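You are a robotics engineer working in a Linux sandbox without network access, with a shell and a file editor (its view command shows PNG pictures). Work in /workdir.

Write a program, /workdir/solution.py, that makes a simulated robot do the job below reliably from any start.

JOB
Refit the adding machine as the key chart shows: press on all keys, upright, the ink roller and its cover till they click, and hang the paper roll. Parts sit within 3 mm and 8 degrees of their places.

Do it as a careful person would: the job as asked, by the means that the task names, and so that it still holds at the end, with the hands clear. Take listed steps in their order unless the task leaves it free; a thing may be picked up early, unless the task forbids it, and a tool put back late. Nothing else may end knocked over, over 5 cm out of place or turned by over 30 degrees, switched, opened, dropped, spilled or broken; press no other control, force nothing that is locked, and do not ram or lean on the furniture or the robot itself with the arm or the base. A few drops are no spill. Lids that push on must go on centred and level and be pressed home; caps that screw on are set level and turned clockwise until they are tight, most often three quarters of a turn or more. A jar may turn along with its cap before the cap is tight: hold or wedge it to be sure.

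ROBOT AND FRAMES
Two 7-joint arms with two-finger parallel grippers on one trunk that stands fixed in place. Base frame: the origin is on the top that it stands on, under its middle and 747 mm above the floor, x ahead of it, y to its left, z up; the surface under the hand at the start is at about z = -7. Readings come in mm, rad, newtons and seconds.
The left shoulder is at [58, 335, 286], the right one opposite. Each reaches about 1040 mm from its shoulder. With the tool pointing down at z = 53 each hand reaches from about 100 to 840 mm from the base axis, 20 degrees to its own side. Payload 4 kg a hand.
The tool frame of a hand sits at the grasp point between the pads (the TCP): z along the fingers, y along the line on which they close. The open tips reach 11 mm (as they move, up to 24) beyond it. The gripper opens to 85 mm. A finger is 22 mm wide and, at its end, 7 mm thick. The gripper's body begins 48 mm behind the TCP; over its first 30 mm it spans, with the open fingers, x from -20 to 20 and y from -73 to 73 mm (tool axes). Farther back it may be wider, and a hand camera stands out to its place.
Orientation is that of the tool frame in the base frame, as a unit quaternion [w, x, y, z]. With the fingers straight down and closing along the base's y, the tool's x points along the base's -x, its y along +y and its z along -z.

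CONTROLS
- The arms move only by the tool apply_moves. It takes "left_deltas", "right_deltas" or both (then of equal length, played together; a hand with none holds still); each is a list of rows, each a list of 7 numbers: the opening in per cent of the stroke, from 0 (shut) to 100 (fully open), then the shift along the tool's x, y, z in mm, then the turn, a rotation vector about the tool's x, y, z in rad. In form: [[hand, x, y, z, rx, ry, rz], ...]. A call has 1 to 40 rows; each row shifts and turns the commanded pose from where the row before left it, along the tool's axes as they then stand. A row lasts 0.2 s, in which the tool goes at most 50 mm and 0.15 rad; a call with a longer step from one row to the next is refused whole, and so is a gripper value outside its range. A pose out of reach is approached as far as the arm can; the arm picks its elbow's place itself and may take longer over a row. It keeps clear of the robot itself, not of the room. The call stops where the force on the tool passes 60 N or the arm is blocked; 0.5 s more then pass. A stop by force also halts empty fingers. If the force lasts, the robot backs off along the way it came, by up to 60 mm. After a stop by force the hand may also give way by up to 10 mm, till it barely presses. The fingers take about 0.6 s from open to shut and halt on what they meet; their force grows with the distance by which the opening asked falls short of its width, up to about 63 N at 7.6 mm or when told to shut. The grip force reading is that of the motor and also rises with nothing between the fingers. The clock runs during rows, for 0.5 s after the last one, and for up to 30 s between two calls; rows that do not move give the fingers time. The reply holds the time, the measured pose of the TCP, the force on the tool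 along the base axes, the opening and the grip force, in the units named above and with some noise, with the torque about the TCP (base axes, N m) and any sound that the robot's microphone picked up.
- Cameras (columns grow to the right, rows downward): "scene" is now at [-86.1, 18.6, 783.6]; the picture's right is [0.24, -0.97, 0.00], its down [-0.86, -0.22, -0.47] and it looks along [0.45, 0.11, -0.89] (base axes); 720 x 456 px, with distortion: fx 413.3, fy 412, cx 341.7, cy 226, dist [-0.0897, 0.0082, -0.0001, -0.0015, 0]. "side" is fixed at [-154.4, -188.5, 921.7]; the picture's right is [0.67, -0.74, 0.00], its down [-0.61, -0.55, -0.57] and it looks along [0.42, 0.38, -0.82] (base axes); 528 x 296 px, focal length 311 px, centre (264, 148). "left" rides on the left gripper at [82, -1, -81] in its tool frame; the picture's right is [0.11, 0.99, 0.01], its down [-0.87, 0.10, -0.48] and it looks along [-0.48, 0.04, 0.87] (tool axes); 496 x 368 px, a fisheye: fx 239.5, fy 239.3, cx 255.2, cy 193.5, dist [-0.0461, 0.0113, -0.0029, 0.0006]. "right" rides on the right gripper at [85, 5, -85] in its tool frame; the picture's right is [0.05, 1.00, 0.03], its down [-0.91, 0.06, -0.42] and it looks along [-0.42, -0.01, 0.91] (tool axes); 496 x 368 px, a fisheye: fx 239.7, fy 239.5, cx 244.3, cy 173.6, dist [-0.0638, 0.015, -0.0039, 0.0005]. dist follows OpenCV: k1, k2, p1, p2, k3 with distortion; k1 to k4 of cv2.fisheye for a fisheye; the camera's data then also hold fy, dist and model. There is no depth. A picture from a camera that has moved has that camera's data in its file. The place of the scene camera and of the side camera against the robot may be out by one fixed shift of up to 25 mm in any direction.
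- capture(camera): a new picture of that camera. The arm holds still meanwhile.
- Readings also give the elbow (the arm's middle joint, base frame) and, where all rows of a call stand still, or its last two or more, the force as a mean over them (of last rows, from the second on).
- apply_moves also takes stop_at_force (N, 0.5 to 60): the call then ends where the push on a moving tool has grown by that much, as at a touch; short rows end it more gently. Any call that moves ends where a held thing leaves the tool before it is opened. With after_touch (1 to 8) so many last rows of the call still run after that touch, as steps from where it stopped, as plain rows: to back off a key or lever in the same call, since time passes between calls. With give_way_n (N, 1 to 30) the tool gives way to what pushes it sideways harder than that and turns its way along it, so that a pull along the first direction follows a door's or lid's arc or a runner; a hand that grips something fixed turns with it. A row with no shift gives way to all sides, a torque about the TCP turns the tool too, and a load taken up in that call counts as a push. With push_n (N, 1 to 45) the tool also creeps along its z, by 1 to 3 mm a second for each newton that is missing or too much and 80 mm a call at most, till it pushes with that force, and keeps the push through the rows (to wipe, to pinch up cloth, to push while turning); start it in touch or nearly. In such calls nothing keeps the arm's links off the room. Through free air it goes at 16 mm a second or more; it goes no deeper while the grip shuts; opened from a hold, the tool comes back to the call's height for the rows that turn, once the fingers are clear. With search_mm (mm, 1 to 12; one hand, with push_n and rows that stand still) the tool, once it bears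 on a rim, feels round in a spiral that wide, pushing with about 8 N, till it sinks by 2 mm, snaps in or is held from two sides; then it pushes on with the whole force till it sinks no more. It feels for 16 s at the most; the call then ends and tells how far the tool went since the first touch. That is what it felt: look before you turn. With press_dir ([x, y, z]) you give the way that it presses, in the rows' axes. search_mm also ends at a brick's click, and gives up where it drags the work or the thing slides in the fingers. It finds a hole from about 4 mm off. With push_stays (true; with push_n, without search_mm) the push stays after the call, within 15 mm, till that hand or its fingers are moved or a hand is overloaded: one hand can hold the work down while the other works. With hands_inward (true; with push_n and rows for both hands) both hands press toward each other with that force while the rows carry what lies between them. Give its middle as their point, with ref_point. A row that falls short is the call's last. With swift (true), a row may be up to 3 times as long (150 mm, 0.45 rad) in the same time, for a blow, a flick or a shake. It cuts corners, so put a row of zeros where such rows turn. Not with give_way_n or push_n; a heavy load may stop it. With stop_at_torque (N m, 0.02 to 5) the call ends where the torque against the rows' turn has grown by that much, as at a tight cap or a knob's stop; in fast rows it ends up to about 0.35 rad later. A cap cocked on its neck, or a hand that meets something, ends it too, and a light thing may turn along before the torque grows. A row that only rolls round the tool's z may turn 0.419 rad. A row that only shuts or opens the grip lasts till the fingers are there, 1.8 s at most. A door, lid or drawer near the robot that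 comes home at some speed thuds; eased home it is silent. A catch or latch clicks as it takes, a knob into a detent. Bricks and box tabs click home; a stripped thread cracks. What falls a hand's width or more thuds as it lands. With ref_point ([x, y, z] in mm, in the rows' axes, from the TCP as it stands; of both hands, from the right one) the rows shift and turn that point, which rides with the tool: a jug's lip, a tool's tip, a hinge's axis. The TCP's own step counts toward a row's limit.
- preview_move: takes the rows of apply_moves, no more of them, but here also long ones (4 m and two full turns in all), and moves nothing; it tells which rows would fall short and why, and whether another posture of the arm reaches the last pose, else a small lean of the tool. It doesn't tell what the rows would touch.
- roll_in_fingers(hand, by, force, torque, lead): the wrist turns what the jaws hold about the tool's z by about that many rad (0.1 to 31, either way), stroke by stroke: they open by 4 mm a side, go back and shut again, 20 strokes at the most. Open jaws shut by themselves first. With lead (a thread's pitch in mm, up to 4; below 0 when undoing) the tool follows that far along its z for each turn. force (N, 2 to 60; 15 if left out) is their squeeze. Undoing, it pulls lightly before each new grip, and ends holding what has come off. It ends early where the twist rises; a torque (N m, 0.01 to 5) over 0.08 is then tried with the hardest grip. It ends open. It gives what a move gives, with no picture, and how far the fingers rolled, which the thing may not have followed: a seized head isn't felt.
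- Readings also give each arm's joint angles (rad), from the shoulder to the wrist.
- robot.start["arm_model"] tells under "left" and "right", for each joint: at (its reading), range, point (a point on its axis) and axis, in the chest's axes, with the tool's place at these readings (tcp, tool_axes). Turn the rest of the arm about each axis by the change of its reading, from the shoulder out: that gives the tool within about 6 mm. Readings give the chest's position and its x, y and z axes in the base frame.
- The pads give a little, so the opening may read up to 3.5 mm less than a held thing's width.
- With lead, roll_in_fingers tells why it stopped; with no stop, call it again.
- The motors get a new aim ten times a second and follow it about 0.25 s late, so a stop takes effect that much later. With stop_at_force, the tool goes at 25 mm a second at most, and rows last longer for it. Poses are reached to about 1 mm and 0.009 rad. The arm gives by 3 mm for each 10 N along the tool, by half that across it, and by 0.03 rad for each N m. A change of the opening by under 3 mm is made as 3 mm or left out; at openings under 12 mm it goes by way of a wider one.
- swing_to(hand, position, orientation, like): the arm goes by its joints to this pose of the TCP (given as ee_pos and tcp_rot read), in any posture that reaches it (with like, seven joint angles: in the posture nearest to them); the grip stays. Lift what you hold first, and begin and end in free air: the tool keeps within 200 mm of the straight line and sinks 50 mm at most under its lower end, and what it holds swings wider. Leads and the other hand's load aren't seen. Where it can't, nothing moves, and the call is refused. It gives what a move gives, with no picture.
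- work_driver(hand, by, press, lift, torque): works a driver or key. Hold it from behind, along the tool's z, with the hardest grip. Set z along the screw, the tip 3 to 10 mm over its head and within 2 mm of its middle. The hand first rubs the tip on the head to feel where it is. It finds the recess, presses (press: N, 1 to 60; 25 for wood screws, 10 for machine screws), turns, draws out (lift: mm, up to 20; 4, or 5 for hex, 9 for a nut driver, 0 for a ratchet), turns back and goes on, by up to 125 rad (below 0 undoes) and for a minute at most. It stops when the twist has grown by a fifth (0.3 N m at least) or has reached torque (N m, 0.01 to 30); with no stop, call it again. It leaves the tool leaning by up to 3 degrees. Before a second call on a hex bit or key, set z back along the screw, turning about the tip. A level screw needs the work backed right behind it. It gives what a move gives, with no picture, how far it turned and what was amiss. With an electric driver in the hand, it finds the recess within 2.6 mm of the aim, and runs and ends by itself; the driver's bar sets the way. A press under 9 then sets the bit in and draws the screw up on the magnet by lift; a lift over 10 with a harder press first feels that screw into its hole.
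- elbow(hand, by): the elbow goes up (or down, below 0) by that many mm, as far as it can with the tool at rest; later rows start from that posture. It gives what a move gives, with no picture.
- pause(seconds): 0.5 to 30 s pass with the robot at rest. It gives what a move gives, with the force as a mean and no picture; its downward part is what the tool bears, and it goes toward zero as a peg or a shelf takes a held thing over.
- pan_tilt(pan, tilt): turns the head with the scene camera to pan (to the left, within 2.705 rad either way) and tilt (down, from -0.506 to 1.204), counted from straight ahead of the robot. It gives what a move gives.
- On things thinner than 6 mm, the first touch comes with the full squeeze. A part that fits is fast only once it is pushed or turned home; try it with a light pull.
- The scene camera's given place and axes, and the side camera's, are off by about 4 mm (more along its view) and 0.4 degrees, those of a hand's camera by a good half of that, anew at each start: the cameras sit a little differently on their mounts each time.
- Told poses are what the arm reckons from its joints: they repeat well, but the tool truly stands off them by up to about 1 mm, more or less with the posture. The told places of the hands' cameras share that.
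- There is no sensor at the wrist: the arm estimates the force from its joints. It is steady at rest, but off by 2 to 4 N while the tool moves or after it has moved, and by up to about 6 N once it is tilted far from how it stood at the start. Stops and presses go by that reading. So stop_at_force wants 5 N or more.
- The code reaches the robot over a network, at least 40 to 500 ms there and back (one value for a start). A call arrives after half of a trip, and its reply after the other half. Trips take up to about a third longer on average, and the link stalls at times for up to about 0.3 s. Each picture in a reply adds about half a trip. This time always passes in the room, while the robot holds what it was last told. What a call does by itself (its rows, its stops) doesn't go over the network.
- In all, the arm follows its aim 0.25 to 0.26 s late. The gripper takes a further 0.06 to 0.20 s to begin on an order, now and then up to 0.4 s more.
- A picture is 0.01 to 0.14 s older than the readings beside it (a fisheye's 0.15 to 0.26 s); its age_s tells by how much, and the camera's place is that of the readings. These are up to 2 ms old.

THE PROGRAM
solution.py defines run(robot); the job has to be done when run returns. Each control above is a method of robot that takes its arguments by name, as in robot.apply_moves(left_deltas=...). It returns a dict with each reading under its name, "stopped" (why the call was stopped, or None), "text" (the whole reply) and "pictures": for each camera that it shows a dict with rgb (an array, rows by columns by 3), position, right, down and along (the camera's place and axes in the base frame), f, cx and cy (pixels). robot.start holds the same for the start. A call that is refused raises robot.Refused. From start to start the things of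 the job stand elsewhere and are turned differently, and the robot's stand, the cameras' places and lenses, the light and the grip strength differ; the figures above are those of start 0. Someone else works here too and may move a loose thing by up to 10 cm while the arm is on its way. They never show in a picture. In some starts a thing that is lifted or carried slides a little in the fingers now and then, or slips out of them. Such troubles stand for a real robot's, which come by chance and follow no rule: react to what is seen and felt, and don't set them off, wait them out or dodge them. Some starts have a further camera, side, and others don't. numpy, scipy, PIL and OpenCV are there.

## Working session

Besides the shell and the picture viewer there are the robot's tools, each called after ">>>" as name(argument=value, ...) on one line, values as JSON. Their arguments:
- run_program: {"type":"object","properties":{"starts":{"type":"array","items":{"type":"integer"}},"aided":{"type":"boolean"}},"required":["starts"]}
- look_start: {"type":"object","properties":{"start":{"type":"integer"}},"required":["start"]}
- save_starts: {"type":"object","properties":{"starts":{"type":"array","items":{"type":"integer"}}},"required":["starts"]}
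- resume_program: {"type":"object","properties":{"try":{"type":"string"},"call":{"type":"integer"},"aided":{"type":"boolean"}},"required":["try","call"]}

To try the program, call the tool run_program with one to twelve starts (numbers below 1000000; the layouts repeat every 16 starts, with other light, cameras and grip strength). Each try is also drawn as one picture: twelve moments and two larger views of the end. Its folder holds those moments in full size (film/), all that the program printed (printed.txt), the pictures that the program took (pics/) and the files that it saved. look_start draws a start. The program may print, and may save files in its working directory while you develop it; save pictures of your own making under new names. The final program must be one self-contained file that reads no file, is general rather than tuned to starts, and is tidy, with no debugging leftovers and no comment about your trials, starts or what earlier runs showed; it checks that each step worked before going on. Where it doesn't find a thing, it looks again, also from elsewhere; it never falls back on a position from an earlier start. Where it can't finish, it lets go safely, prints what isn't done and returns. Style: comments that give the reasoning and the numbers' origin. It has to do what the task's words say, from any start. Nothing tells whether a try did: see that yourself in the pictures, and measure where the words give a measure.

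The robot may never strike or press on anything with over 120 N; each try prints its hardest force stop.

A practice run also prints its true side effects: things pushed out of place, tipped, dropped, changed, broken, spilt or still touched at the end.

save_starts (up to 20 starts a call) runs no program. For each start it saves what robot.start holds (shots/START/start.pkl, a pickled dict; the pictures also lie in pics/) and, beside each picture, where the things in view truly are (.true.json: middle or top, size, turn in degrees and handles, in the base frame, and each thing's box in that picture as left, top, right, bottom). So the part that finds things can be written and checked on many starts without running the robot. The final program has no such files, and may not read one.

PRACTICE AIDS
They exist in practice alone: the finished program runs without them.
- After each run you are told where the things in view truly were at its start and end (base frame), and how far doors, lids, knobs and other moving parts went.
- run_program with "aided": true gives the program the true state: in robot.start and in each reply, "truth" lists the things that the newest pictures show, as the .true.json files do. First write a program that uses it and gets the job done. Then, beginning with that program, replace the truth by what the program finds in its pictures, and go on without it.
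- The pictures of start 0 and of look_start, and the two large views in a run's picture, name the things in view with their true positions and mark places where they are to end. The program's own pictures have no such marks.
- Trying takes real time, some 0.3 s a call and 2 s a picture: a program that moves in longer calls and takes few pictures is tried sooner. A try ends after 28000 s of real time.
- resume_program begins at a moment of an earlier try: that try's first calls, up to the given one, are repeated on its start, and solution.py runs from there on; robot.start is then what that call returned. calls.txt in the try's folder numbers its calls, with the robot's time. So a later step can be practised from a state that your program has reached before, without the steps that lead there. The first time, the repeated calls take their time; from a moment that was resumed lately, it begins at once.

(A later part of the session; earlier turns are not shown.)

```bash
cd /workdir; mkdir -p v; python3 -c "
import cv2, numpy as np
for g in range(4):
    ims=[cv2.imread(f'shots/{i}/pics/000_scene.png') for i in range(g*4,g*4+4)]
    print([i.shape for i in ims])
    ims=[cv2.resize(i,(900,570),interpolation=cv2.INTER_CUBIC) for i in ims]
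    cv2.imwrite(f'v/sc{g}.png',np.vstack([np.hstack(ims[:2]),np.hstack(ims[2:])]))
"
python3 -c "
import pickle,json,glob
for i in range(16):
    d=pickle.load(open(f'shots/{i}/start.pkl','rb'))
    print(i,d['left_ee_pos'],d['right_ee_pos'],d['head pan, tilt'],d['chest position'],{k:(v['rgb'].shape,round(v['f']),v.get('model')) for k,v in d['pictures'].items()})
    T={}
    for f in glob.glob(f'shots/{i}/pics/*.true.json'):
        for t in json.load(open(f))['things']: T[t['name']]=t
    for n,t in T.items():
        print('    ',n,t.get('centre'),t['size'],t['yaw'],t['tilt'],t['foot_top_z'], [k for k in t if k not in ('name','centre','size','yaw','tilt','foot_top_z','box')])
"
```

```text
[(456, 720, 3), (456, 720, 3), (456, 720, 3), (456, 720, 3)]
[(456, 720, 3), (456, 720, 3), (456, 720, 3), (456, 720, 3)]
[(456, 720, 3), (456, 720, 3), (456, 720, 3), (456, 720, 3)]
[(456, 720, 3), (456, 720, 3), (456, 720, 3), (456, 720, 3)]
0 [414.2, 588.9, 283.2] [374.1, 39.2, 292.0] [0.246, 1.086] [-0.0, -0.1, 285.8] {'scene': ((456, 720, 3), 413, 'radial'), 'right': ((368, 496, 3), 240, 'fisheye'), 'left': ((368, 496, 3), 240, 'fisheye'), 'side': ((296, 528, 3), 311, None)}
     adding machine [323.0, 135.0, 34.0] [160.0, 267.0, 82.0] -141.0 0 [-7.0, 75.0] []
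     paper roll [419.0, -117.0, 24.0] [86.0, 48.0, 48.0] 82.0 11 [-4.0, 52.0] []
     seven keycap [381.0, 437.0, 9.0] [19.0, 19.0, 15.0] 175.0 0 [1.0, 16.0] []
     eight keycap [166.0, 446.0, 0.0] [19.0, 19.0, 15.0] -132.0 0 [-7.0, 8.0] []
     nine keycap [282.0, 348.0, 9.0] [19.0, 19.0, 15.0] -67.0 0 [1.0, 16.0] []
     divide keycap [295.0, 423.0, 9.0] [19.0, 19.0, 15.0] -65.0 0 [1.0, 16.0] []
     clear keycap [182.0, 372.0, 0.0] [19.0, 19.0, 15.0] -63.0 0 [-7.0, 8.0] []
     four keycap [232.0, 440.0, 0.0] [19.0, 19.0, 15.0] 97.0 0 [-7.0, 8.0] []
     five keycap [162.0, -116.0, 0.0] [19.0, 19.0, 15.0] -4.0 0 [-7.0, 8.0] []
     six keycap [360.0, 379.0, 9.0] [19.0, 19.0, 15.0] 167.0 0 [1.0, 16.0] []
     times keycap [230.0, -216.0, 8.0] [19.0, 19.0, 15.0] 133.0 0 [1.0, 16.0] []
     minus keycap [356.0, 479.0, 9.0] [19.0, 19.0, 15.0] -160.0 0 [1.0, 16.0] []
     one keycap [228.0, 379.0, 0.0] [19.0, 19.0, 15.0] -23.0 0 [-7.0, 8.0] []
     two keycap [148.0, -175.0, 0.0] [19.0, 19.0, 15.0] 46.0 0 [-7.0, 8.0] []
     three keycap [470.0, 349.0, 9.0] [19.0, 19.0, 15.0] -22.0 0 [1.0, 16.0] []
     plus keycap [501.0, 497.0, 9.0] [19.0, 44.0, 15.0] 141.0 0 [1.0, 16.0] []
1 [439.4, 447.6, 247.2] [374.5, -33.1, 270.5] [0.19, 1.103] [0.0, -0.0, 286.0] {'scene': ((456, 720, 3), 342, 'radial'), 'right': ((368, 496, 3), 228, 'fisheye'), 'left': ((368, 496, 3), 238, 'fisheye'), 'side': ((296, 528, 3), 363, None)}
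     adding machine [389.0, 101.0, 33.0] [154.0, 256.0, 79.0] 163.0 0 [-6.0, 73.0] []
     paper roll [395.0, -189.0, 24.0] [83.0, 46.0, 46.0] 87.0 11 [-3.0, 51.0] []
     seven keycap [377.0, 429.0, 9.0] [18.0, 18.0, 14.0] 48.0 0 [2.0, 16.0] []
     eight keycap [427.0, 377.0, 9.0] [18.0, 18.0, 14.0] 112.0 0 [2.0, 16.0] []
     nine keycap [269.0, 357.0, 9.0] [18.0, 18.0, 14.0] 107.0 0 [2.0, 16.0] []
     divide keycap [181.0, 292.0, 1.0] [18.0, 18.0, 14.0] -15.0 0 [-6.0, 8.0] []
     clear keycap [431.0, 423.0, 9.0] [18.0, 18.0, 14.0] -5.0 0 [2.0, 16.0] []
     four keycap [211.0, 481.0, 1.0] [18.0, 18.0, 14.0] -117.0 0 [-6.0, 8.0] []
     five keycap [165.0, -138.0, 1.0] [18.0, 18.0, 14.0] -145.0 0 [-6.0, 8.0] []
     six keycap [252.0, 336.0, 6.0] [18.0, 18.0, 14.0] -146.0 28 [-6.0, 19.0] []
     times keycap [204.0, 438.0, 1.0] [18.0, 18.0, 14.0] -26.0 0 [-6.0, 8.0] []
     minus keycap [167.0, -234.0, 1.0] [18.0, 18.0, 14.0] 144.0 0 [-6.0, 8.0] []
     one keycap [315.0, 382.0, 9.0] [18.0, 18.0, 14.0] 135.0 0 [2.0, 16.0] []
     two keycap [146.0, -177.0, 1.0] [18.0, 18.0, 14.0] -66.0 0 [-6.0, 8.0] []
     three keycap [317.0, 448.0, 9.0] [18.0, 18.0, 14.0] 18.0 0 [2.0, 16.0] []
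     plus keycap [278.0, -120.0, 9.0] [18.0, 42.0, 14.0] 162.0 0 [2.0, 16.0] []
2 [420.6, 344.3, 297.2] [373.4, -47.8, 303.1] [0.103, 1.08] [-0.2, -0.0, 286.1] {'scene': ((456, 720, 3), 428, 'radial'), 'right': ((368, 496, 3), 232, 'fisheye'), 'left': ((368, 496, 3), 226, 'fisheye'), 'side': ((296, 528, 3), 405, None)}
     adding machine [365.0, 98.0, 31.0] [149.0, 248.0, 76.0] -91.0 0 [-7.0, 69.0] []
     paper roll [434.0, -232.0, 22.0] [80.0, 45.0, 45.0] 90.0 11 [-4.0, 49.0] []
     seven keycap [308.0, -343.0, 7.0] [18.0, 18.0, 14.0] 11.0 0 [0.0, 14.0] []
     eight keycap [463.0, 240.0, 8.0] [18.0, 18.0, 14.0] 157.0 0 [1.0, 15.0] []
     nine keycap [316.0, 348.0, 8.0] [18.0, 18.0, 14.0] -172.0 0 [1.0, 15.0] []
     divide keycap [156.0, 410.0, 0.0] [18.0, 18.0, 14.0] 69.0 0 [-7.0, 7.0] []
     clear keycap [161.0, 269.0, 0.0] [18.0, 18.0, 14.0] 102.0 0 [-7.0, 7.0] []
     four keycap [331.0, 307.0, 8.0] [18.0, 18.0, 14.0] -146.0 0 [1.0, 15.0] []
     five keycap [205.0, -193.0, 0.0] [18.0, 18.0, 14.0] -162.0 0 [-7.0, 7.0] []
     six keycap [211.0, 279.0, 0.0] [18.0, 18.0, 14.0] 46.0 0 [-7.0, 7.0] []
     times keycap [196.0, 338.0, 0.0] [18.0, 18.0, 14.0] 33.0 0 [-7.0, 7.0] []
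     minus keycap [174.0, -243.0, 0.0] [18.0, 18.0, 14.0] -98.0 0 [-7.0, 7.0] []
     one keycap [152.0, 318.0, 0.0] [18.0, 18.0, 14.0] -146.0 0 [-7.0, 7.0] []
     two keycap [281.0, 270.0, 8.0] [18.0, 18.0, 14.0] -180.0 0 [1.0, 15.0] []
     three keycap [258.0, 467.0, 6.0] [18.0, 18.0, 14.0] 48.0 35 [-7.0, 19.0] []
     plus keycap [327.0, -203.0, 7.0] [18.0, 41.0, 14.0] -177.0 0 [0.0, 14.0] []
3 [426.7, 169.2, 324.6] [425.8, -173.2, 272.1] [-0.117, 1.115] [-0.2, 0.0, 285.8] {'scene': ((456, 720, 3), 329, 'radial'), 'right': ((368, 496, 3), 241, 'fisheye'), 'left': ((368, 496, 3), 236, 'fisheye'), 'side': ((296, 528, 3), 375, None)}
     adding machine [336.0, 84.0, 39.0] [166.0, 277.0, 85.0] -117.0 0 [-4.0, 81.0] []
     paper roll [346.0, -245.0, 29.0] [89.0, 50.0, 50.0] 77.0 11 [0.0, 58.0] []
     seven keycap [358.0, 385.0, 12.0] [20.0, 20.0, 16.0] 98.0 0 [4.0, 19.0] []
     eight keycap [205.0, 403.0, 4.0] [20.0, 20.0, 16.0] 95.0 0 [-4.0, 12.0] []
     nine keycap [223.0, 332.0, 4.0] [20.0, 20.0, 16.0] -130.0 0 [-4.0, 12.0] []
     divide keycap [446.0, 223.0, 12.0] [20.0, 20.0, 16.0] -177.0 0 [4.0, 19.0] []
     clear keycap [250.0, 415.0, 4.0] [20.0, 20.0, 16.0] -107.0 0 [-4.0, 12.0] []
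     four keycap [305.0, 357.0, 12.0] [20.0, 20.0, 16.0] -94.0 0 [4.0, 19.0] []
     five keycap [127.0, -276.0, 10.0] [20.0, 20.0, 16.0] 53.0 30 [-4.0, 23.0] []
     six keycap [190.0, 251.0, 4.0] [20.0, 20.0, 16.0] -10.0 0 [-4.0, 12.0] []
     times keycap [296.0, 330.0, 12.0] [20.0, 20.0, 16.0] 6.0 0 [4.0, 19.0] []
     minus keycap [118.0, -229.0, 4.0] [20.0, 20.0, 16.0] -102.0 0 [-4.0, 12.0] []
     one keycap [272.0, 261.0, 12.0] [20.0, 20.0, 16.0] 151.0 0 [4.0, 19.0] []
     two keycap [118.0, -188.0, 4.0] [20.0, 20.0, 16.0] -93.0 0 [-4.0, 12.0] []
     three keycap [514.0, 390.0, 12.0] [20.0, 20.0, 16.0] -127.0 0 [4.0, 19.0] []
     plus keycap [469.0, 357.0, 12.0] [20.0, 46.0, 16.0] 164.0 0 [4.0, 19.0] []
4 [419.9, 186.7, 280.9] [444.5, -117.3, 327.8] [0.124, 1.082] [0.0, -0.2, 285.6] {'scene': ((456, 720, 3), 345, 'radial'), 'right': ((368, 496, 3), 224, 'fisheye'), 'left': ((368, 496, 3), 246, 'fisheye'), 'side': ((296, 528, 3), 353, None)}
     adding machine [315.0, 102.0, 42.0] [164.0, 274.0, 84.0] -74.0 0 [0.0, 84.0] []
     paper roll [411.0, -204.0, 32.0] [88.0, 49.0, 49.0] 85.0 11 [3.0, 61.0] []
     seven keycap [216.0, 477.0, 15.0] [20.0, 20.0, 15.0] -172.0 0 [7.0, 23.0] []
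     eight keycap [140.0, 310.0, 7.0] [20.0, 20.0, 15.0] -150.0 0 [0.0, 15.0] []
     nine keycap [164.0, 424.0, 7.0] [20.0, 20.0, 15.0] -146.0 0 [0.0, 15.0] []
     divide keycap [292.0, 298.0, 15.0] [20.0, 20.0, 15.0] 28.0 0 [7.0, 23.0] []
     clear keycap [183.0, 371.0, 7.0] [20.0, 20.0, 15.0] -85.0 0 [0.0, 15.0] []
     four keycap [432.0, 394.0, 15.0] [20.0, 20.0, 15.0] -50.0 0 [7.0, 23.0] []
     five keycap [170.0, -323.0, 7.0] [20.0, 20.0, 15.0] -169.0 0 [0.0, 15.0] []
     six keycap [261.0, 430.0, 15.0] [20.0, 20.0, 15.0] -139.0 0 [7.0, 23.0] []
     times keycap [284.0, -234.0, 16.0] [20.0, 20.0, 15.0] 59.0 0 [8.0, 23.0] []
     minus keycap [180.0, -212.0, 7.0] [20.0, 20.0, 15.0] 150.0 0 [0.0, 15.0] []
     one keycap [314.0, 441.0, 15.0] [20.0, 20.0, 15.0] -120.0 0 [7.0, 23.0] []
     two keycap [240.0, 293.0, 15.0] [20.0, 20.0, 15.0] -138.0 0 [7.0, 23.0] []
     three keycap [419.0, 327.0, 15.0] [20.0, 20.0, 15.0] -100.0 0 [7.0, 23.0] []
     plus keycap [355.0, 308.0, 15.0] [20.0, 45.0, 15.0] -97.0 0 [7.0, 23.0] []
5 [341.0, 510.2, 359.8] [373.2, 51.0, 256.9] [0.147, 1.119] [-0.1, -0.1, 285.8] {'scene': ((456, 720, 3), 380, 'radial'), 'right': ((368, 496, 3), 224, 'fisheye'), 'left': ((368, 496, 3), 230, 'fisheye'), 'side': ((296, 528, 3), 407, None)}
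     adding machine [311.0, 122.0, 39.0] [163.0, 273.0, 84.0] -89.0 0 [-2.0, 81.0] []
     paper roll [406.0, -201.0, 30.0] [88.0, 49.0, 49.0] -90.0 8 [2.0, 58.0] []
     seven keycap [287.0, 388.0, 13.0] [19.0, 19.0, 15.0] 176.0 0 [5.0, 21.0] []
     eight keycap [105.0, 398.0, 5.0] [19.0, 19.0, 15.0] 167.0 0 [-2.0, 13.0] []
     nine keycap [284.0, 437.0, 13.0] [19.0, 19.0, 15.0] -139.0 0 [5.0, 21.0] []
     divide keycap [286.0, -227.0, 13.0] [19.0, 19.0, 15.0] -83.0 0 [6.0, 21.0] []
     clear keycap [418.0, 427.0, 13.0] [19.0, 19.0, 15.0] -19.0 0 [5.0, 21.0] []
     four keycap [204.0, 456.0, 13.0] [19.0, 19.0, 15.0] 141.0 0 [5.0, 21.0] []
     five keycap [229.0, 373.0, 13.0] [19.0, 19.0, 15.0] -67.0 0 [5.0, 21.0] []
     six keycap [117.0, 273.0, 5.0] [19.0, 19.0, 15.0] 2.0 0 [-2.0, 13.0] []
     times keycap [332.0, 423.0, 13.0] [19.0, 19.0, 15.0] 93.0 0 [5.0, 21.0] []
     minus keycap [289.0, 336.0, 13.0] [19.0, 19.0, 15.0] 8.0 0 [5.0, 21.0] []
     one keycap [234.0, 425.0, 13.0] [19.0, 19.0, 15.0] -126.0 0 [5.0, 21.0] []
     two keycap [151.0, -251.0, 5.0] [19.0, 19.0, 15.0] -2.0 0 [-2.0, 13.0] []
     three keycap [249.0, -263.0, 13.0] [19.0, 19.0, 15.0] 83.0 0 [6.0, 21.0] []
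     plus keycap [214.0, -159.0, 13.0] [19.0, 45.0, 15.0] 66.0 0 [6.0, 21.0] []
6 [522.5, 447.1, 270.6] [375.2, -33.8, 345.3] [-0.014, 1.115] [0.0, 0.1, 285.9] {'scene': ((456, 720, 3), 384, 'radial'), 'right': ((368, 496, 3), 219, 'fisheye'), 'left': ((368, 496, 3), 236, 'fisheye'), 'side': ((296, 528, 3), 407, None)}
     adding machine [332.0, 93.0, 34.0] [156.0, 260.0, 80.0] -91.0 0 [-6.0, 73.0] []
     paper roll [430.0, -182.0, 24.0] [84.0, 47.0, 47.0] 85.0 11 [-3.0, 52.0] []
     seven keycap [406.0, 267.0, 1.0] [18.0, 18.0, 15.0] -178.0 0 [-6.0, 8.0] []
     eight keycap [158.0, 322.0, 1.0] [18.0, 18.0, 15.0] 149.0 0 [-6.0, 8.0] []
     nine keycap [201.0, 291.0, 1.0] [18.0, 18.0, 15.0] 149.0 0 [-6.0, 8.0] []
     divide keycap [195.0, 410.0, 1.0] [18.0, 18.0, 15.0] 127.0 0 [-6.0, 8.0] []
     clear keycap [236.0, 265.0, 4.0] [18.0, 18.0, 15.0] 85.0 27 [-6.0, 15.0] []
     four keycap [184.0, 366.0, 1.0] [18.0, 18.0, 15.0] -88.0 0 [-6.0, 8.0] []
     five keycap [169.0, -184.0, 1.0] [18.0, 18.0, 15.0] -143.0 0 [-6.0, 8.0] []
     six keycap [336.0, -159.0, 9.0] [18.0, 18.0, 15.0] 148.0 0 [2.0, 16.0] []
     times keycap [268.0, -295.0, 9.0] [18.0, 18.0, 15.0] -128.0 0 [2.0, 16.0] []
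     minus keycap [338.0, 381.0, 9.0] [18.0, 18.0, 15.0] -69.0 0 [1.0, 16.0] []
     one keycap [164.0, 274.0, 1.0] [18.0, 18.0, 15.0] 94.0 0 [-6.0, 8.0] []
     two keycap [310.0, 416.0, 9.0] [18.0, 18.0, 15.0] -140.0 0 [1.0, 16.0] []
     three keycap [445.0, 384.0, 9.0] [18.0, 18.0, 15.0] -144.0 0 [1.0, 16.0] []
     plus keycap [361.0, -232.0, 9.0] [18.0, 43.0, 15.0] -20.0 0 [2.0, 16.0] []
7 [447.9, 517.1, 292.6] [375.8, -10.3, 318.7] [0.215, 1.201] [-0.1, -0.1, 285.6] {'scene': ((456, 720, 3), 350, 'radial'), 'right': ((368, 496, 3), 226, 'fisheye'), 'left': ((368, 496, 3), 225, 'fisheye'), 'side': ((296, 528, 3), 407, None)}
     adding machine [337.0, 155.0, 33.0] [165.0, 276.0, 85.0] -96.0 0 [-9.0, 76.0] []
     paper roll [425.0, -193.0, 24.0] [89.0, 50.0, 50.0] 91.0 11 [-6.0, 53.0] []
     seven keycap [291.0, 363.0, 7.0] [20.0, 20.0, 15.0] -50.0 0 [-1.0, 14.0] []
     eight keycap [403.0, 308.0, 7.0] [20.0, 20.0, 15.0] -107.0 0 [-1.0, 14.0] []
     nine keycap [215.0, 280.0, -1.0] [20.0, 20.0, 15.0] -31.0 0 [-9.0, 6.0] []
     divide keycap [312.0, 306.0, 7.0] [20.0, 20.0, 15.0] 13.0 0 [-1.0, 14.0] []
     clear keycap [140.0, 376.0, -1.0] [20.0, 20.0, 15.0] 131.0 0 [-9.0, 6.0] []
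     four keycap [165.0, 286.0, -1.0] [20.0, 20.0, 15.0] 133.0 0 [-9.0, 6.0] []
     five keycap [190.0, -197.0, -1.0] [20.0, 20.0, 15.0] 27.0 0 [-9.0, 6.0] []
     six keycap [322.0, 416.0, 7.0] [20.0, 20.0, 15.0] 57.0 0 [-1.0, 14.0] []
     times keycap [192.0, 345.0, -1.0] [20.0, 20.0, 15.0] -64.0 0 [-9.0, 6.0] []
     minus keycap [238.0, -260.0, 7.0] [20.0, 20.0, 15.0] -29.0 0 [-1.0, 15.0] []
     one keycap [238.0, 406.0, 7.0] [20.0, 20.0, 15.0] -35.0 0 [-1.0, 14.0] []
     two keycap [181.0, -255.0, -1.0] [20.0, 20.0, 15.0] 71.0 0 [-9.0, 6.0] []
     three keycap [323.0, 495.0, -1.0] [20.0, 20.0, 15.0] -125.0 0 [-9.0, 6.0] []
     plus keycap [314.0, -314.0, 7.0] [20.0, 45.0, 15.0] 168.0 0 [-1.0, 15.0] []
8 [489.6, 391.5, 356.0] [375.9, -19.1, 253.8] [0.024, 1.094] [-0.0, 0.1, 285.8] {'scene': ((456, 720, 3), 321, 'radial'), 'right': ((368, 496, 3), 235, 'fisheye'), 'left': ((368, 496, 3), 228, 'fisheye'), 'side': ((296, 528, 3), 379, None)}
     adding machine [332.0, 45.0, 41.0] [170.0, 283.0, 87.0] -112.0 0 [-2.0, 85.0] []
     paper roll [362.0, -332.0, 31.0] [91.0, 51.0, 51.0] 77.0 11 [1.0, 61.0] []
     seven keycap [172.0, -281.0, 14.0] [20.0, 20.0, 16.0] 157.0 0 [6.0, 22.0] []
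     eight keycap [165.0, -358.0, 14.0] [20.0, 20.0, 16.0] 14.0 0 [6.0, 22.0] []
     nine keycap [383.0, 342.0, 14.0] [20.0, 20.0, 16.0] -139.0 0 [6.0, 22.0] []
     divide keycap [185.0, 223.0, 6.0] [20.0, 20.0, 16.0] 43.0 0 [-2.0, 14.0] []
     clear keycap [235.0, 404.0, 6.0] [20.0, 20.0, 16.0] 87.0 0 [-2.0, 14.0] []
     four keycap [421.0, 201.0, 14.0] [20.0, 20.0, 16.0] -81.0 0 [6.0, 22.0] []
     five keycap [342.0, 372.0, 14.0] [20.0, 20.0, 16.0] -30.0 0 [6.0, 22.0] []
     six keycap [371.0, 245.0, 14.0] [20.0, 20.0, 16.0] 59.0 0 [6.0, 22.0] []
     times keycap [265.0, 290.0, 6.0] [20.0, 20.0, 16.0] 50.0 0 [-2.0, 14.0] []
     minus keycap [327.0, 328.0, 14.0] [20.0, 20.0, 16.0] -144.0 0 [6.0, 22.0] []
     one keycap [194.0, 269.0, 6.0] [20.0, 20.0, 16.0] 135.0 0 [-2.0, 14.0] []
     two keycap [125.0, -246.0, 6.0] [20.0, 20.0, 16.0] -137.0 0 [-2.0, 14.0] []
     three keycap [446.0, 351.0, 14.0] [20.0, 20.0, 16.0] -52.0 0 [6.0, 22.0] []
     plus keycap [488.0, 246.0, 14.0] [20.0, 47.0, 16.0] -138.0 0 [6.0, 22.0] []
9 [427.4, 618.3, 304.2] [374.0, 43.6, 262.3] [0.332, 1.114] [0.3, 0.2, 285.8] {'scene': ((456, 720, 3), 392, 'radial'), 'right': ((368, 496, 3), 227, 'fisheye'), 'left': ((368, 496, 3), 235, 'fisheye'), 'side': ((296, 528, 3), 407, None)}
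     adding machine [261.0, 178.0, 33.0] [159.0, 266.0, 82.0] -17.0 0 [-8.0, 74.0] []
     paper roll [428.0, -104.0, 24.0] [86.0, 48.0, 48.0] 90.0 11 [-4.0, 52.0] []
     seven keycap [349.0, 459.0, 7.0] [19.0, 19.0, 15.0] -18.0 0 [0.0, 15.0] []
     eight keycap [309.0, 472.0, 7.0] [19.0, 19.0, 15.0] 63.0 0 [0.0, 15.0] []
     nine keycap [252.0, 467.0, 7.0] [19.0, 19.0, 15.0] 175.0 0 [0.0, 15.0] []
     divide keycap [199.0, 387.0, 0.0] [19.0, 19.0, 15.0] -144.0 0 [-8.0, 7.0] []
     clear keycap [137.0, 400.0, 0.0] [19.0, 19.0, 15.0] 16.0 0 [-8.0, 7.0] []
     four keycap [123.0, 520.0, 0.0] [19.0, 19.0, 15.0] 104.0 0 [-8.0, 7.0] []
     five keycap [178.0, -182.0, 0.0] [19.0, 19.0, 15.0] -135.0 0 [-8.0, 7.0] []
     six keycap [279.0, 389.0, 7.0] [19.0, 19.0, 15.0] -57.0 0 [0.0, 15.0] []
     times keycap [176.0, 493.0, 0.0] [19.0, 19.0, 15.0] -178.0 0 [-8.0, 7.0] []
     minus keycap [180.0, -138.0, 0.0] [19.0, 19.0, 15.0] -36.0 0 [-8.0, 7.0] []
     one keycap [134.0, 360.0, 0.0] [19.0, 19.0, 15.0] 26.0 0 [-8.0, 7.0] []
     two keycap [222.0, -171.0, 3.0] [19.0, 19.0, 15.0] 108.0 26 [-8.0, 14.0] []
     three keycap [429.0, 372.0, 7.0] [19.0, 19.0, 15.0] 106.0 0 [0.0, 15.0] []
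     plus keycap [326.0, -61.0, 8.0] [19.0, 44.0, 15.0] -149.0 0 [0.0, 15.0] []
10 [242.0, 622.6, 316.2] [449.2, -96.3, 295.5] [0.211, 1.187] [-0.1, 0.0, 285.8] {'scene': ((456, 720, 3), 429, 'radial'), 'right': ((368, 496, 3), 243, 'fisheye'), 'left': ((368, 496, 3), 229, 'fisheye'), 'side': ((296, 528, 3), 405, None)}
     adding machine [429.0, 154.0, 33.0] [152.0, 254.0, 78.0] -180.0 0 [-6.0, 72.0] []
     paper roll [454.0, -126.0, 24.0] [82.0, 46.0, 46.0] 85.0 11 [-3.0, 51.0] []
     seven keycap [396.0, 365.0, 9.0] [18.0, 18.0, 14.0] -179.0 0 [2.0, 16.0] []
     eight keycap [200.0, 539.0, 1.0] [18.0, 18.0, 14.0] -41.0 0 [-6.0, 8.0] []
     nine keycap [247.0, 473.0, 9.0] [18.0, 18.0, 14.0] 90.0 0 [2.0, 16.0] []
     divide keycap [159.0, 330.0, 1.0] [18.0, 18.0, 14.0] 165.0 0 [-6.0, 8.0] []
     clear keycap [188.0, 489.0, 1.0] [18.0, 18.0, 14.0] 122.0 0 [-6.0, 8.0] []
     four keycap [407.0, 433.0, 9.0] [18.0, 18.0, 14.0] 164.0 0 [2.0, 16.0] []
     five keycap [289.0, -225.0, 9.0] [18.0, 18.0, 14.0] 154.0 0 [1.0, 16.0] []
     six keycap [256.0, 370.0, 9.0] [18.0, 18.0, 14.0] 4.0 0 [2.0, 16.0] []
     times keycap [191.0, 396.0, 1.0] [18.0, 18.0, 14.0] 112.0 0 [-6.0, 8.0] []
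     minus keycap [315.0, 433.0, 9.0] [18.0, 18.0, 14.0] 10.0 0 [2.0, 16.0] []
     one keycap [321.0, -155.0, 9.0] [18.0, 18.0, 14.0] 102.0 0 [1.0, 16.0] []
     two keycap [192.0, -163.0, 1.0] [18.0, 18.0, 14.0] 109.0 0 [-6.0, 8.0] []
     three keycap [289.0, 513.0, 9.0] [18.0, 18.0, 14.0] 78.0 0 [2.0, 16.0] []
     plus keycap [330.0, -59.0, 9.0] [18.0, 42.0, 14.0] -27.0 0 [1.0, 16.0] []
11 [415.1, 350.8, 326.0] [376.1, 2.1, 319.1] [0.255, 1.161] [0.1, 0.1, 285.9] {'scene': ((456, 720, 3), 402, 'radial'), 'right': ((368, 496, 3), 229, 'fisheye'), 'left': ((368, 496, 3), 234, 'fisheye'), 'side': ((296, 528, 3), 382, None)}
     adding machine [339.0, 136.0, 33.0] [162.0, 271.0, 83.0] -80.0 0 [-8.0, 75.0] []
     paper roll [409.0, -180.0, 24.0] [87.0, 49.0, 49.0] 92.0 11 [-5.0, 52.0] []
     seven keycap [254.0, 478.0, 7.0] [19.0, 19.0, 15.0] -2.0 0 [-1.0, 14.0] []
     eight keycap [275.0, -188.0, 7.0] [19.0, 19.0, 15.0] -172.0 0 [0.0, 15.0] []
     nine keycap [331.0, 360.0, 7.0] [19.0, 19.0, 15.0] -42.0 0 [-1.0, 14.0] []
     divide keycap [154.0, 386.0, -1.0] [19.0, 19.0, 15.0] 124.0 0 [-8.0, 7.0] []
     clear keycap [198.0, 433.0, -1.0] [19.0, 19.0, 15.0] -67.0 0 [-8.0, 7.0] []
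     four keycap [105.0, 428.0, -1.0] [19.0, 19.0, 15.0] 83.0 0 [-8.0, 7.0] []
     five keycap [178.0, -243.0, -1.0] [19.0, 19.0, 15.0] 123.0 0 [-8.0, 7.0] []
     six keycap [199.0, 473.0, -1.0] [19.0, 19.0, 15.0] -97.0 0 [-8.0, 7.0] []
     times keycap [140.0, 295.0, -1.0] [19.0, 19.0, 15.0] -58.0 0 [-8.0, 7.0] []
     minus keycap [172.0, -172.0, -1.0] [19.0, 19.0, 15.0] 98.0 0 [-8.0, 7.0] []
     one keycap [184.0, 325.0, -1.0] [19.0, 19.0, 15.0] -90.0 0 [-8.0, 7.0] []
     two keycap [292.0, 289.0, 7.0] [19.0, 19.0, 15.0] 152.0 0 [-1.0, 14.0] []
     three keycap [421.0, 443.0, 7.0] [19.0, 19.0, 15.0] -76.0 0 [-1.0, 14.0] []
     plus keycap [222.0, -149.0, 7.0] [19.0, 45.0, 15.0] 71.0 0 [0.0, 15.0] []
12 [447.3, 517.0, 261.6] [374.3, 35.9, 292.4] [0.145, 1.117] [-0.1, -0.1, 285.7] {'scene': ((456, 720, 3), 333, 'radial'), 'right': ((368, 496, 3), 220, 'fisheye'), 'left': ((368, 496, 3), 222, 'fisheye'), 'side': ((296, 528, 3), 407, None)}
     adding machine [300.0, 67.0, 30.0] [149.0, 249.0, 76.0] 62.0 0 [-8.0, 69.0] []
     paper roll [352.0, -199.0, 22.0] [80.0, 45.0, 45.0] 84.0 11 [-5.0, 48.0] []
     seven keycap [420.0, 455.0, 7.0] [18.0, 18.0, 14.0] 161.0 0 [0.0, 14.0] []
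     eight keycap [279.0, 306.0, 7.0] [18.0, 18.0, 14.0] 9.0 0 [0.0, 14.0] []
     nine keycap [228.0, 358.0, 7.0] [18.0, 18.0, 14.0] -143.0 0 [0.0, 14.0] []
     divide keycap [137.0, 393.0, -1.0] [18.0, 18.0, 14.0] -88.0 0 [-8.0, 6.0] []
     clear keycap [254.0, -157.0, 7.0] [18.0, 18.0, 14.0] -68.0 0 [0.0, 14.0] []
     four keycap [326.0, 422.0, 7.0] [18.0, 18.0, 14.0] -100.0 0 [0.0, 14.0] []
     five keycap [149.0, -188.0, -1.0] [18.0, 18.0, 14.0] -31.0 0 [-8.0, 6.0] []
     six keycap [408.0, 318.0, 7.0] [18.0, 18.0, 14.0] 15.0 0 [0.0, 14.0] []
     times keycap [159.0, 482.0, -1.0] [18.0, 18.0, 14.0] 47.0 0 [-8.0, 6.0] []
     minus keycap [224.0, 287.0, 7.0] [18.0, 18.0, 14.0] 87.0 0 [0.0, 14.0] []
     one keycap [205.0, 485.0, -1.0] [18.0, 18.0, 14.0] 125.0 0 [-8.0, 6.0] []
     two keycap [147.0, -243.0, -1.0] [18.0, 18.0, 14.0] 84.0 0 [-8.0, 6.0] []
     three keycap [267.0, 379.0, 7.0] [18.0, 18.0, 14.0] -145.0 0 [0.0, 14.0] []
     plus keycap [262.0, -117.0, -1.0] [18.0, 41.0, 14.0] 83.0 0 [-8.0, 6.0] []
13 [469.1, 274.1, 271.6] [430.4, -161.8, 336.6] [0.044, 1.101] [0.1, 0.1, 285.8] {'scene': ((456, 720, 3), 370, 'radial'), 'right': ((368, 496, 3), 218, 'fisheye'), 'left': ((368, 496, 3), 240, 'fisheye'), 'side': ((296, 528, 3), 407, None)}
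     adding machine [335.0, 70.0, 35.0] [160.0, 268.0, 82.0] -95.0 0 [-6.0, 76.0] []
     paper roll [400.0, -254.0, 25.0] [86.0, 48.0, 48.0] 84.0 11 [-3.0, 53.0] []
     seven keycap [356.0, 281.0, 9.0] [19.0, 19.0, 15.0] -98.0 0 [2.0, 17.0] []
     eight keycap [227.0, 400.0, 1.0] [19.0, 19.0, 15.0] -147.0 0 [-6.0, 9.0] []
     nine keycap [245.0, 265.0, 7.0] [19.0, 19.0, 15.0] -38.0 34 [-6.0, 20.0] []
     divide keycap [353.0, 224.0, 9.0] [19.0, 19.0, 15.0] 3.0 0 [2.0, 17.0] []
     clear keycap [471.0, 313.0, 9.0] [19.0, 19.0, 15.0] -28.0 0 [2.0, 17.0] []
     four keycap [322.0, 401.0, 9.0] [19.0, 19.0, 15.0] -44.0 0 [2.0, 17.0] []
     five keycap [288.0, -302.0, 9.0] [19.0, 19.0, 15.0] 134.0 0 [2.0, 17.0] []
     six keycap [307.0, 243.0, 9.0] [19.0, 19.0, 15.0] -78.0 0 [2.0, 17.0] []
     times keycap [241.0, 207.0, 5.0] [19.0, 19.0, 15.0] -145.0 36 [-6.0, 17.0] []
     minus keycap [188.0, -305.0, 1.0] [19.0, 19.0, 15.0] 91.0 0 [-6.0, 9.0] []
     one keycap [149.0, 231.0, 1.0] [19.0, 19.0, 15.0] 105.0 0 [-6.0, 9.0] []
     two keycap [146.0, -323.0, 1.0] [19.0, 19.0, 15.0] -35.0 0 [-6.0, 9.0] []
     three keycap [311.0, 288.0, 9.0] [19.0, 19.0, 15.0] -70.0 0 [2.0, 17.0] []
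     plus keycap [212.0, -204.0, 9.0] [19.0, 44.0, 15.0] -59.0 0 [2.0, 17.0] []
14 [426.9, 170.6, 255.5] [488.5, -238.7, 288.5] [0.127, 1.197] [0.0, -0.2, 285.9] {'scene': ((456, 720, 3), 377, 'radial'), 'right': ((368, 496, 3), 239, 'fisheye'), 'left': ((368, 496, 3), 238, 'fisheye'), 'side': ((296, 528, 3), 407, None)}
     adding machine [334.0, 55.0, 35.0] [156.0, 260.0, 80.0] -100.0 0 [-5.0, 75.0] []
     paper roll [371.0, -257.0, 26.0] [84.0, 47.0, 47.0] 90.0 11 [-1.0, 54.0] []
     seven keycap [320.0, 318.0, 11.0] [19.0, 19.0, 15.0] -92.0 0 [4.0, 18.0] []
     eight keycap [172.0, 267.0, 3.0] [19.0, 19.0, 15.0] 156.0 0 [-5.0, 10.0] []
     nine keycap [290.0, 200.0, 11.0] [19.0, 19.0, 15.0] -16.0 0 [4.0, 18.0] []
     divide keycap [250.0, 316.0, 11.0] [19.0, 19.0, 15.0] -41.0 0 [4.0, 18.0] []
     clear keycap [271.0, 267.0, 11.0] [19.0, 19.0, 15.0] 125.0 0 [4.0, 18.0] []
     four keycap [293.0, 386.0, 11.0] [19.0, 19.0, 15.0] -103.0 0 [4.0, 18.0] []
     five keycap [150.0, -366.0, 3.0] [19.0, 19.0, 15.0] 169.0 0 [-5.0, 10.0] []
     six keycap [414.0, 310.0, 11.0] [19.0, 19.0, 15.0] -155.0 0 [4.0, 18.0] []
     times keycap [156.0, 348.0, 3.0] [19.0, 19.0, 15.0] -176.0 0 [-5.0, 10.0] []
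     minus keycap [161.0, -260.0, 3.0] [19.0, 19.0, 15.0] -12.0 0 [-5.0, 10.0] []
     one keycap [361.0, 291.0, 11.0] [19.0, 19.0, 15.0] 143.0 0 [4.0, 18.0] []
     two keycap [244.0, 380.0, 11.0] [19.0, 19.0, 15.0] 51.0 0 [4.0, 18.0] []
     three keycap [263.0, -321.0, 11.0] [19.0, 19.0, 15.0] -25.0 0 [3.0, 18.0] []
     plus keycap [221.0, -216.0, 11.0] [19.0, 43.0, 15.0] -87.0 0 [3.0, 18.0] []
15 [445.7, 375.3, 250.2] [376.0, -14.5, 251.9] [-0.278, 0.946] [0.1, -0.1, 285.8] {'scene': ((456, 720, 3), 358, 'radial'), 'right': ((368, 496, 3), 249, 'fisheye'), 'left': ((368, 496, 3), 234, 'fisheye'), 'side': ((296, 528, 3), 407, None)}
     adding machine [356.0, 70.0, 36.0] [166.0, 277.0, 85.0] -98.0 0 [-7.0, 79.0] []
     paper roll [427.0, -244.0, 26.0] [89.0, 50.0, 50.0] 86.0 11 [-3.0, 55.0] []
     seven keycap [240.0, -275.0, 10.0] [20.0, 20.0, 16.0] -79.0 0 [2.0, 17.0] []
     eight keycap [268.0, 381.0, 1.0] [20.0, 20.0, 16.0] -28.0 0 [-7.0, 9.0] []
     nine keycap [485.0, 200.0, 9.0] [20.0, 20.0, 16.0] -27.0 0 [2.0, 17.0] []
     divide keycap [170.0, 251.0, 1.0] [20.0, 20.0, 16.0] 172.0 0 [-7.0, 9.0] []
     clear keycap [387.0, 373.0, 9.0] [20.0, 20.0, 16.0] -81.0 0 [2.0, 17.0] []
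     four keycap [506.0, 372.0, 9.0] [20.0, 20.0, 16.0] -24.0 0 [2.0, 17.0] []
     five keycap [332.0, 218.0, 9.0] [20.0, 20.0, 16.0] 69.0 0 [2.0, 17.0] []
     six keycap [193.0, 296.0, 1.0] [20.0, 20.0, 16.0] -75.0 0 [-7.0, 9.0] []
     times keycap [350.0, 347.0, 9.0] [20.0, 20.0, 16.0] 35.0 0 [2.0, 17.0] []
     minus keycap [324.0, -267.0, 10.0] [20.0, 20.0, 16.0] 8.0 0 [2.0, 17.0] []
     one keycap [325.0, 390.0, 9.0] [20.0, 20.0, 16.0] 72.0 0 [2.0, 17.0] []
     two keycap [165.0, -352.0, 1.0] [20.0, 20.0, 16.0] -113.0 0 [-7.0, 9.0] []
     three keycap [419.0, 400.0, 9.0] [20.0, 20.0, 16.0] -150.0 0 [2.0, 17.0] []
     plus keycap [272.0, -173.0, 10.0] [20.0, 46.0, 16.0] -1.0 0 [2.0, 17.0] []
```

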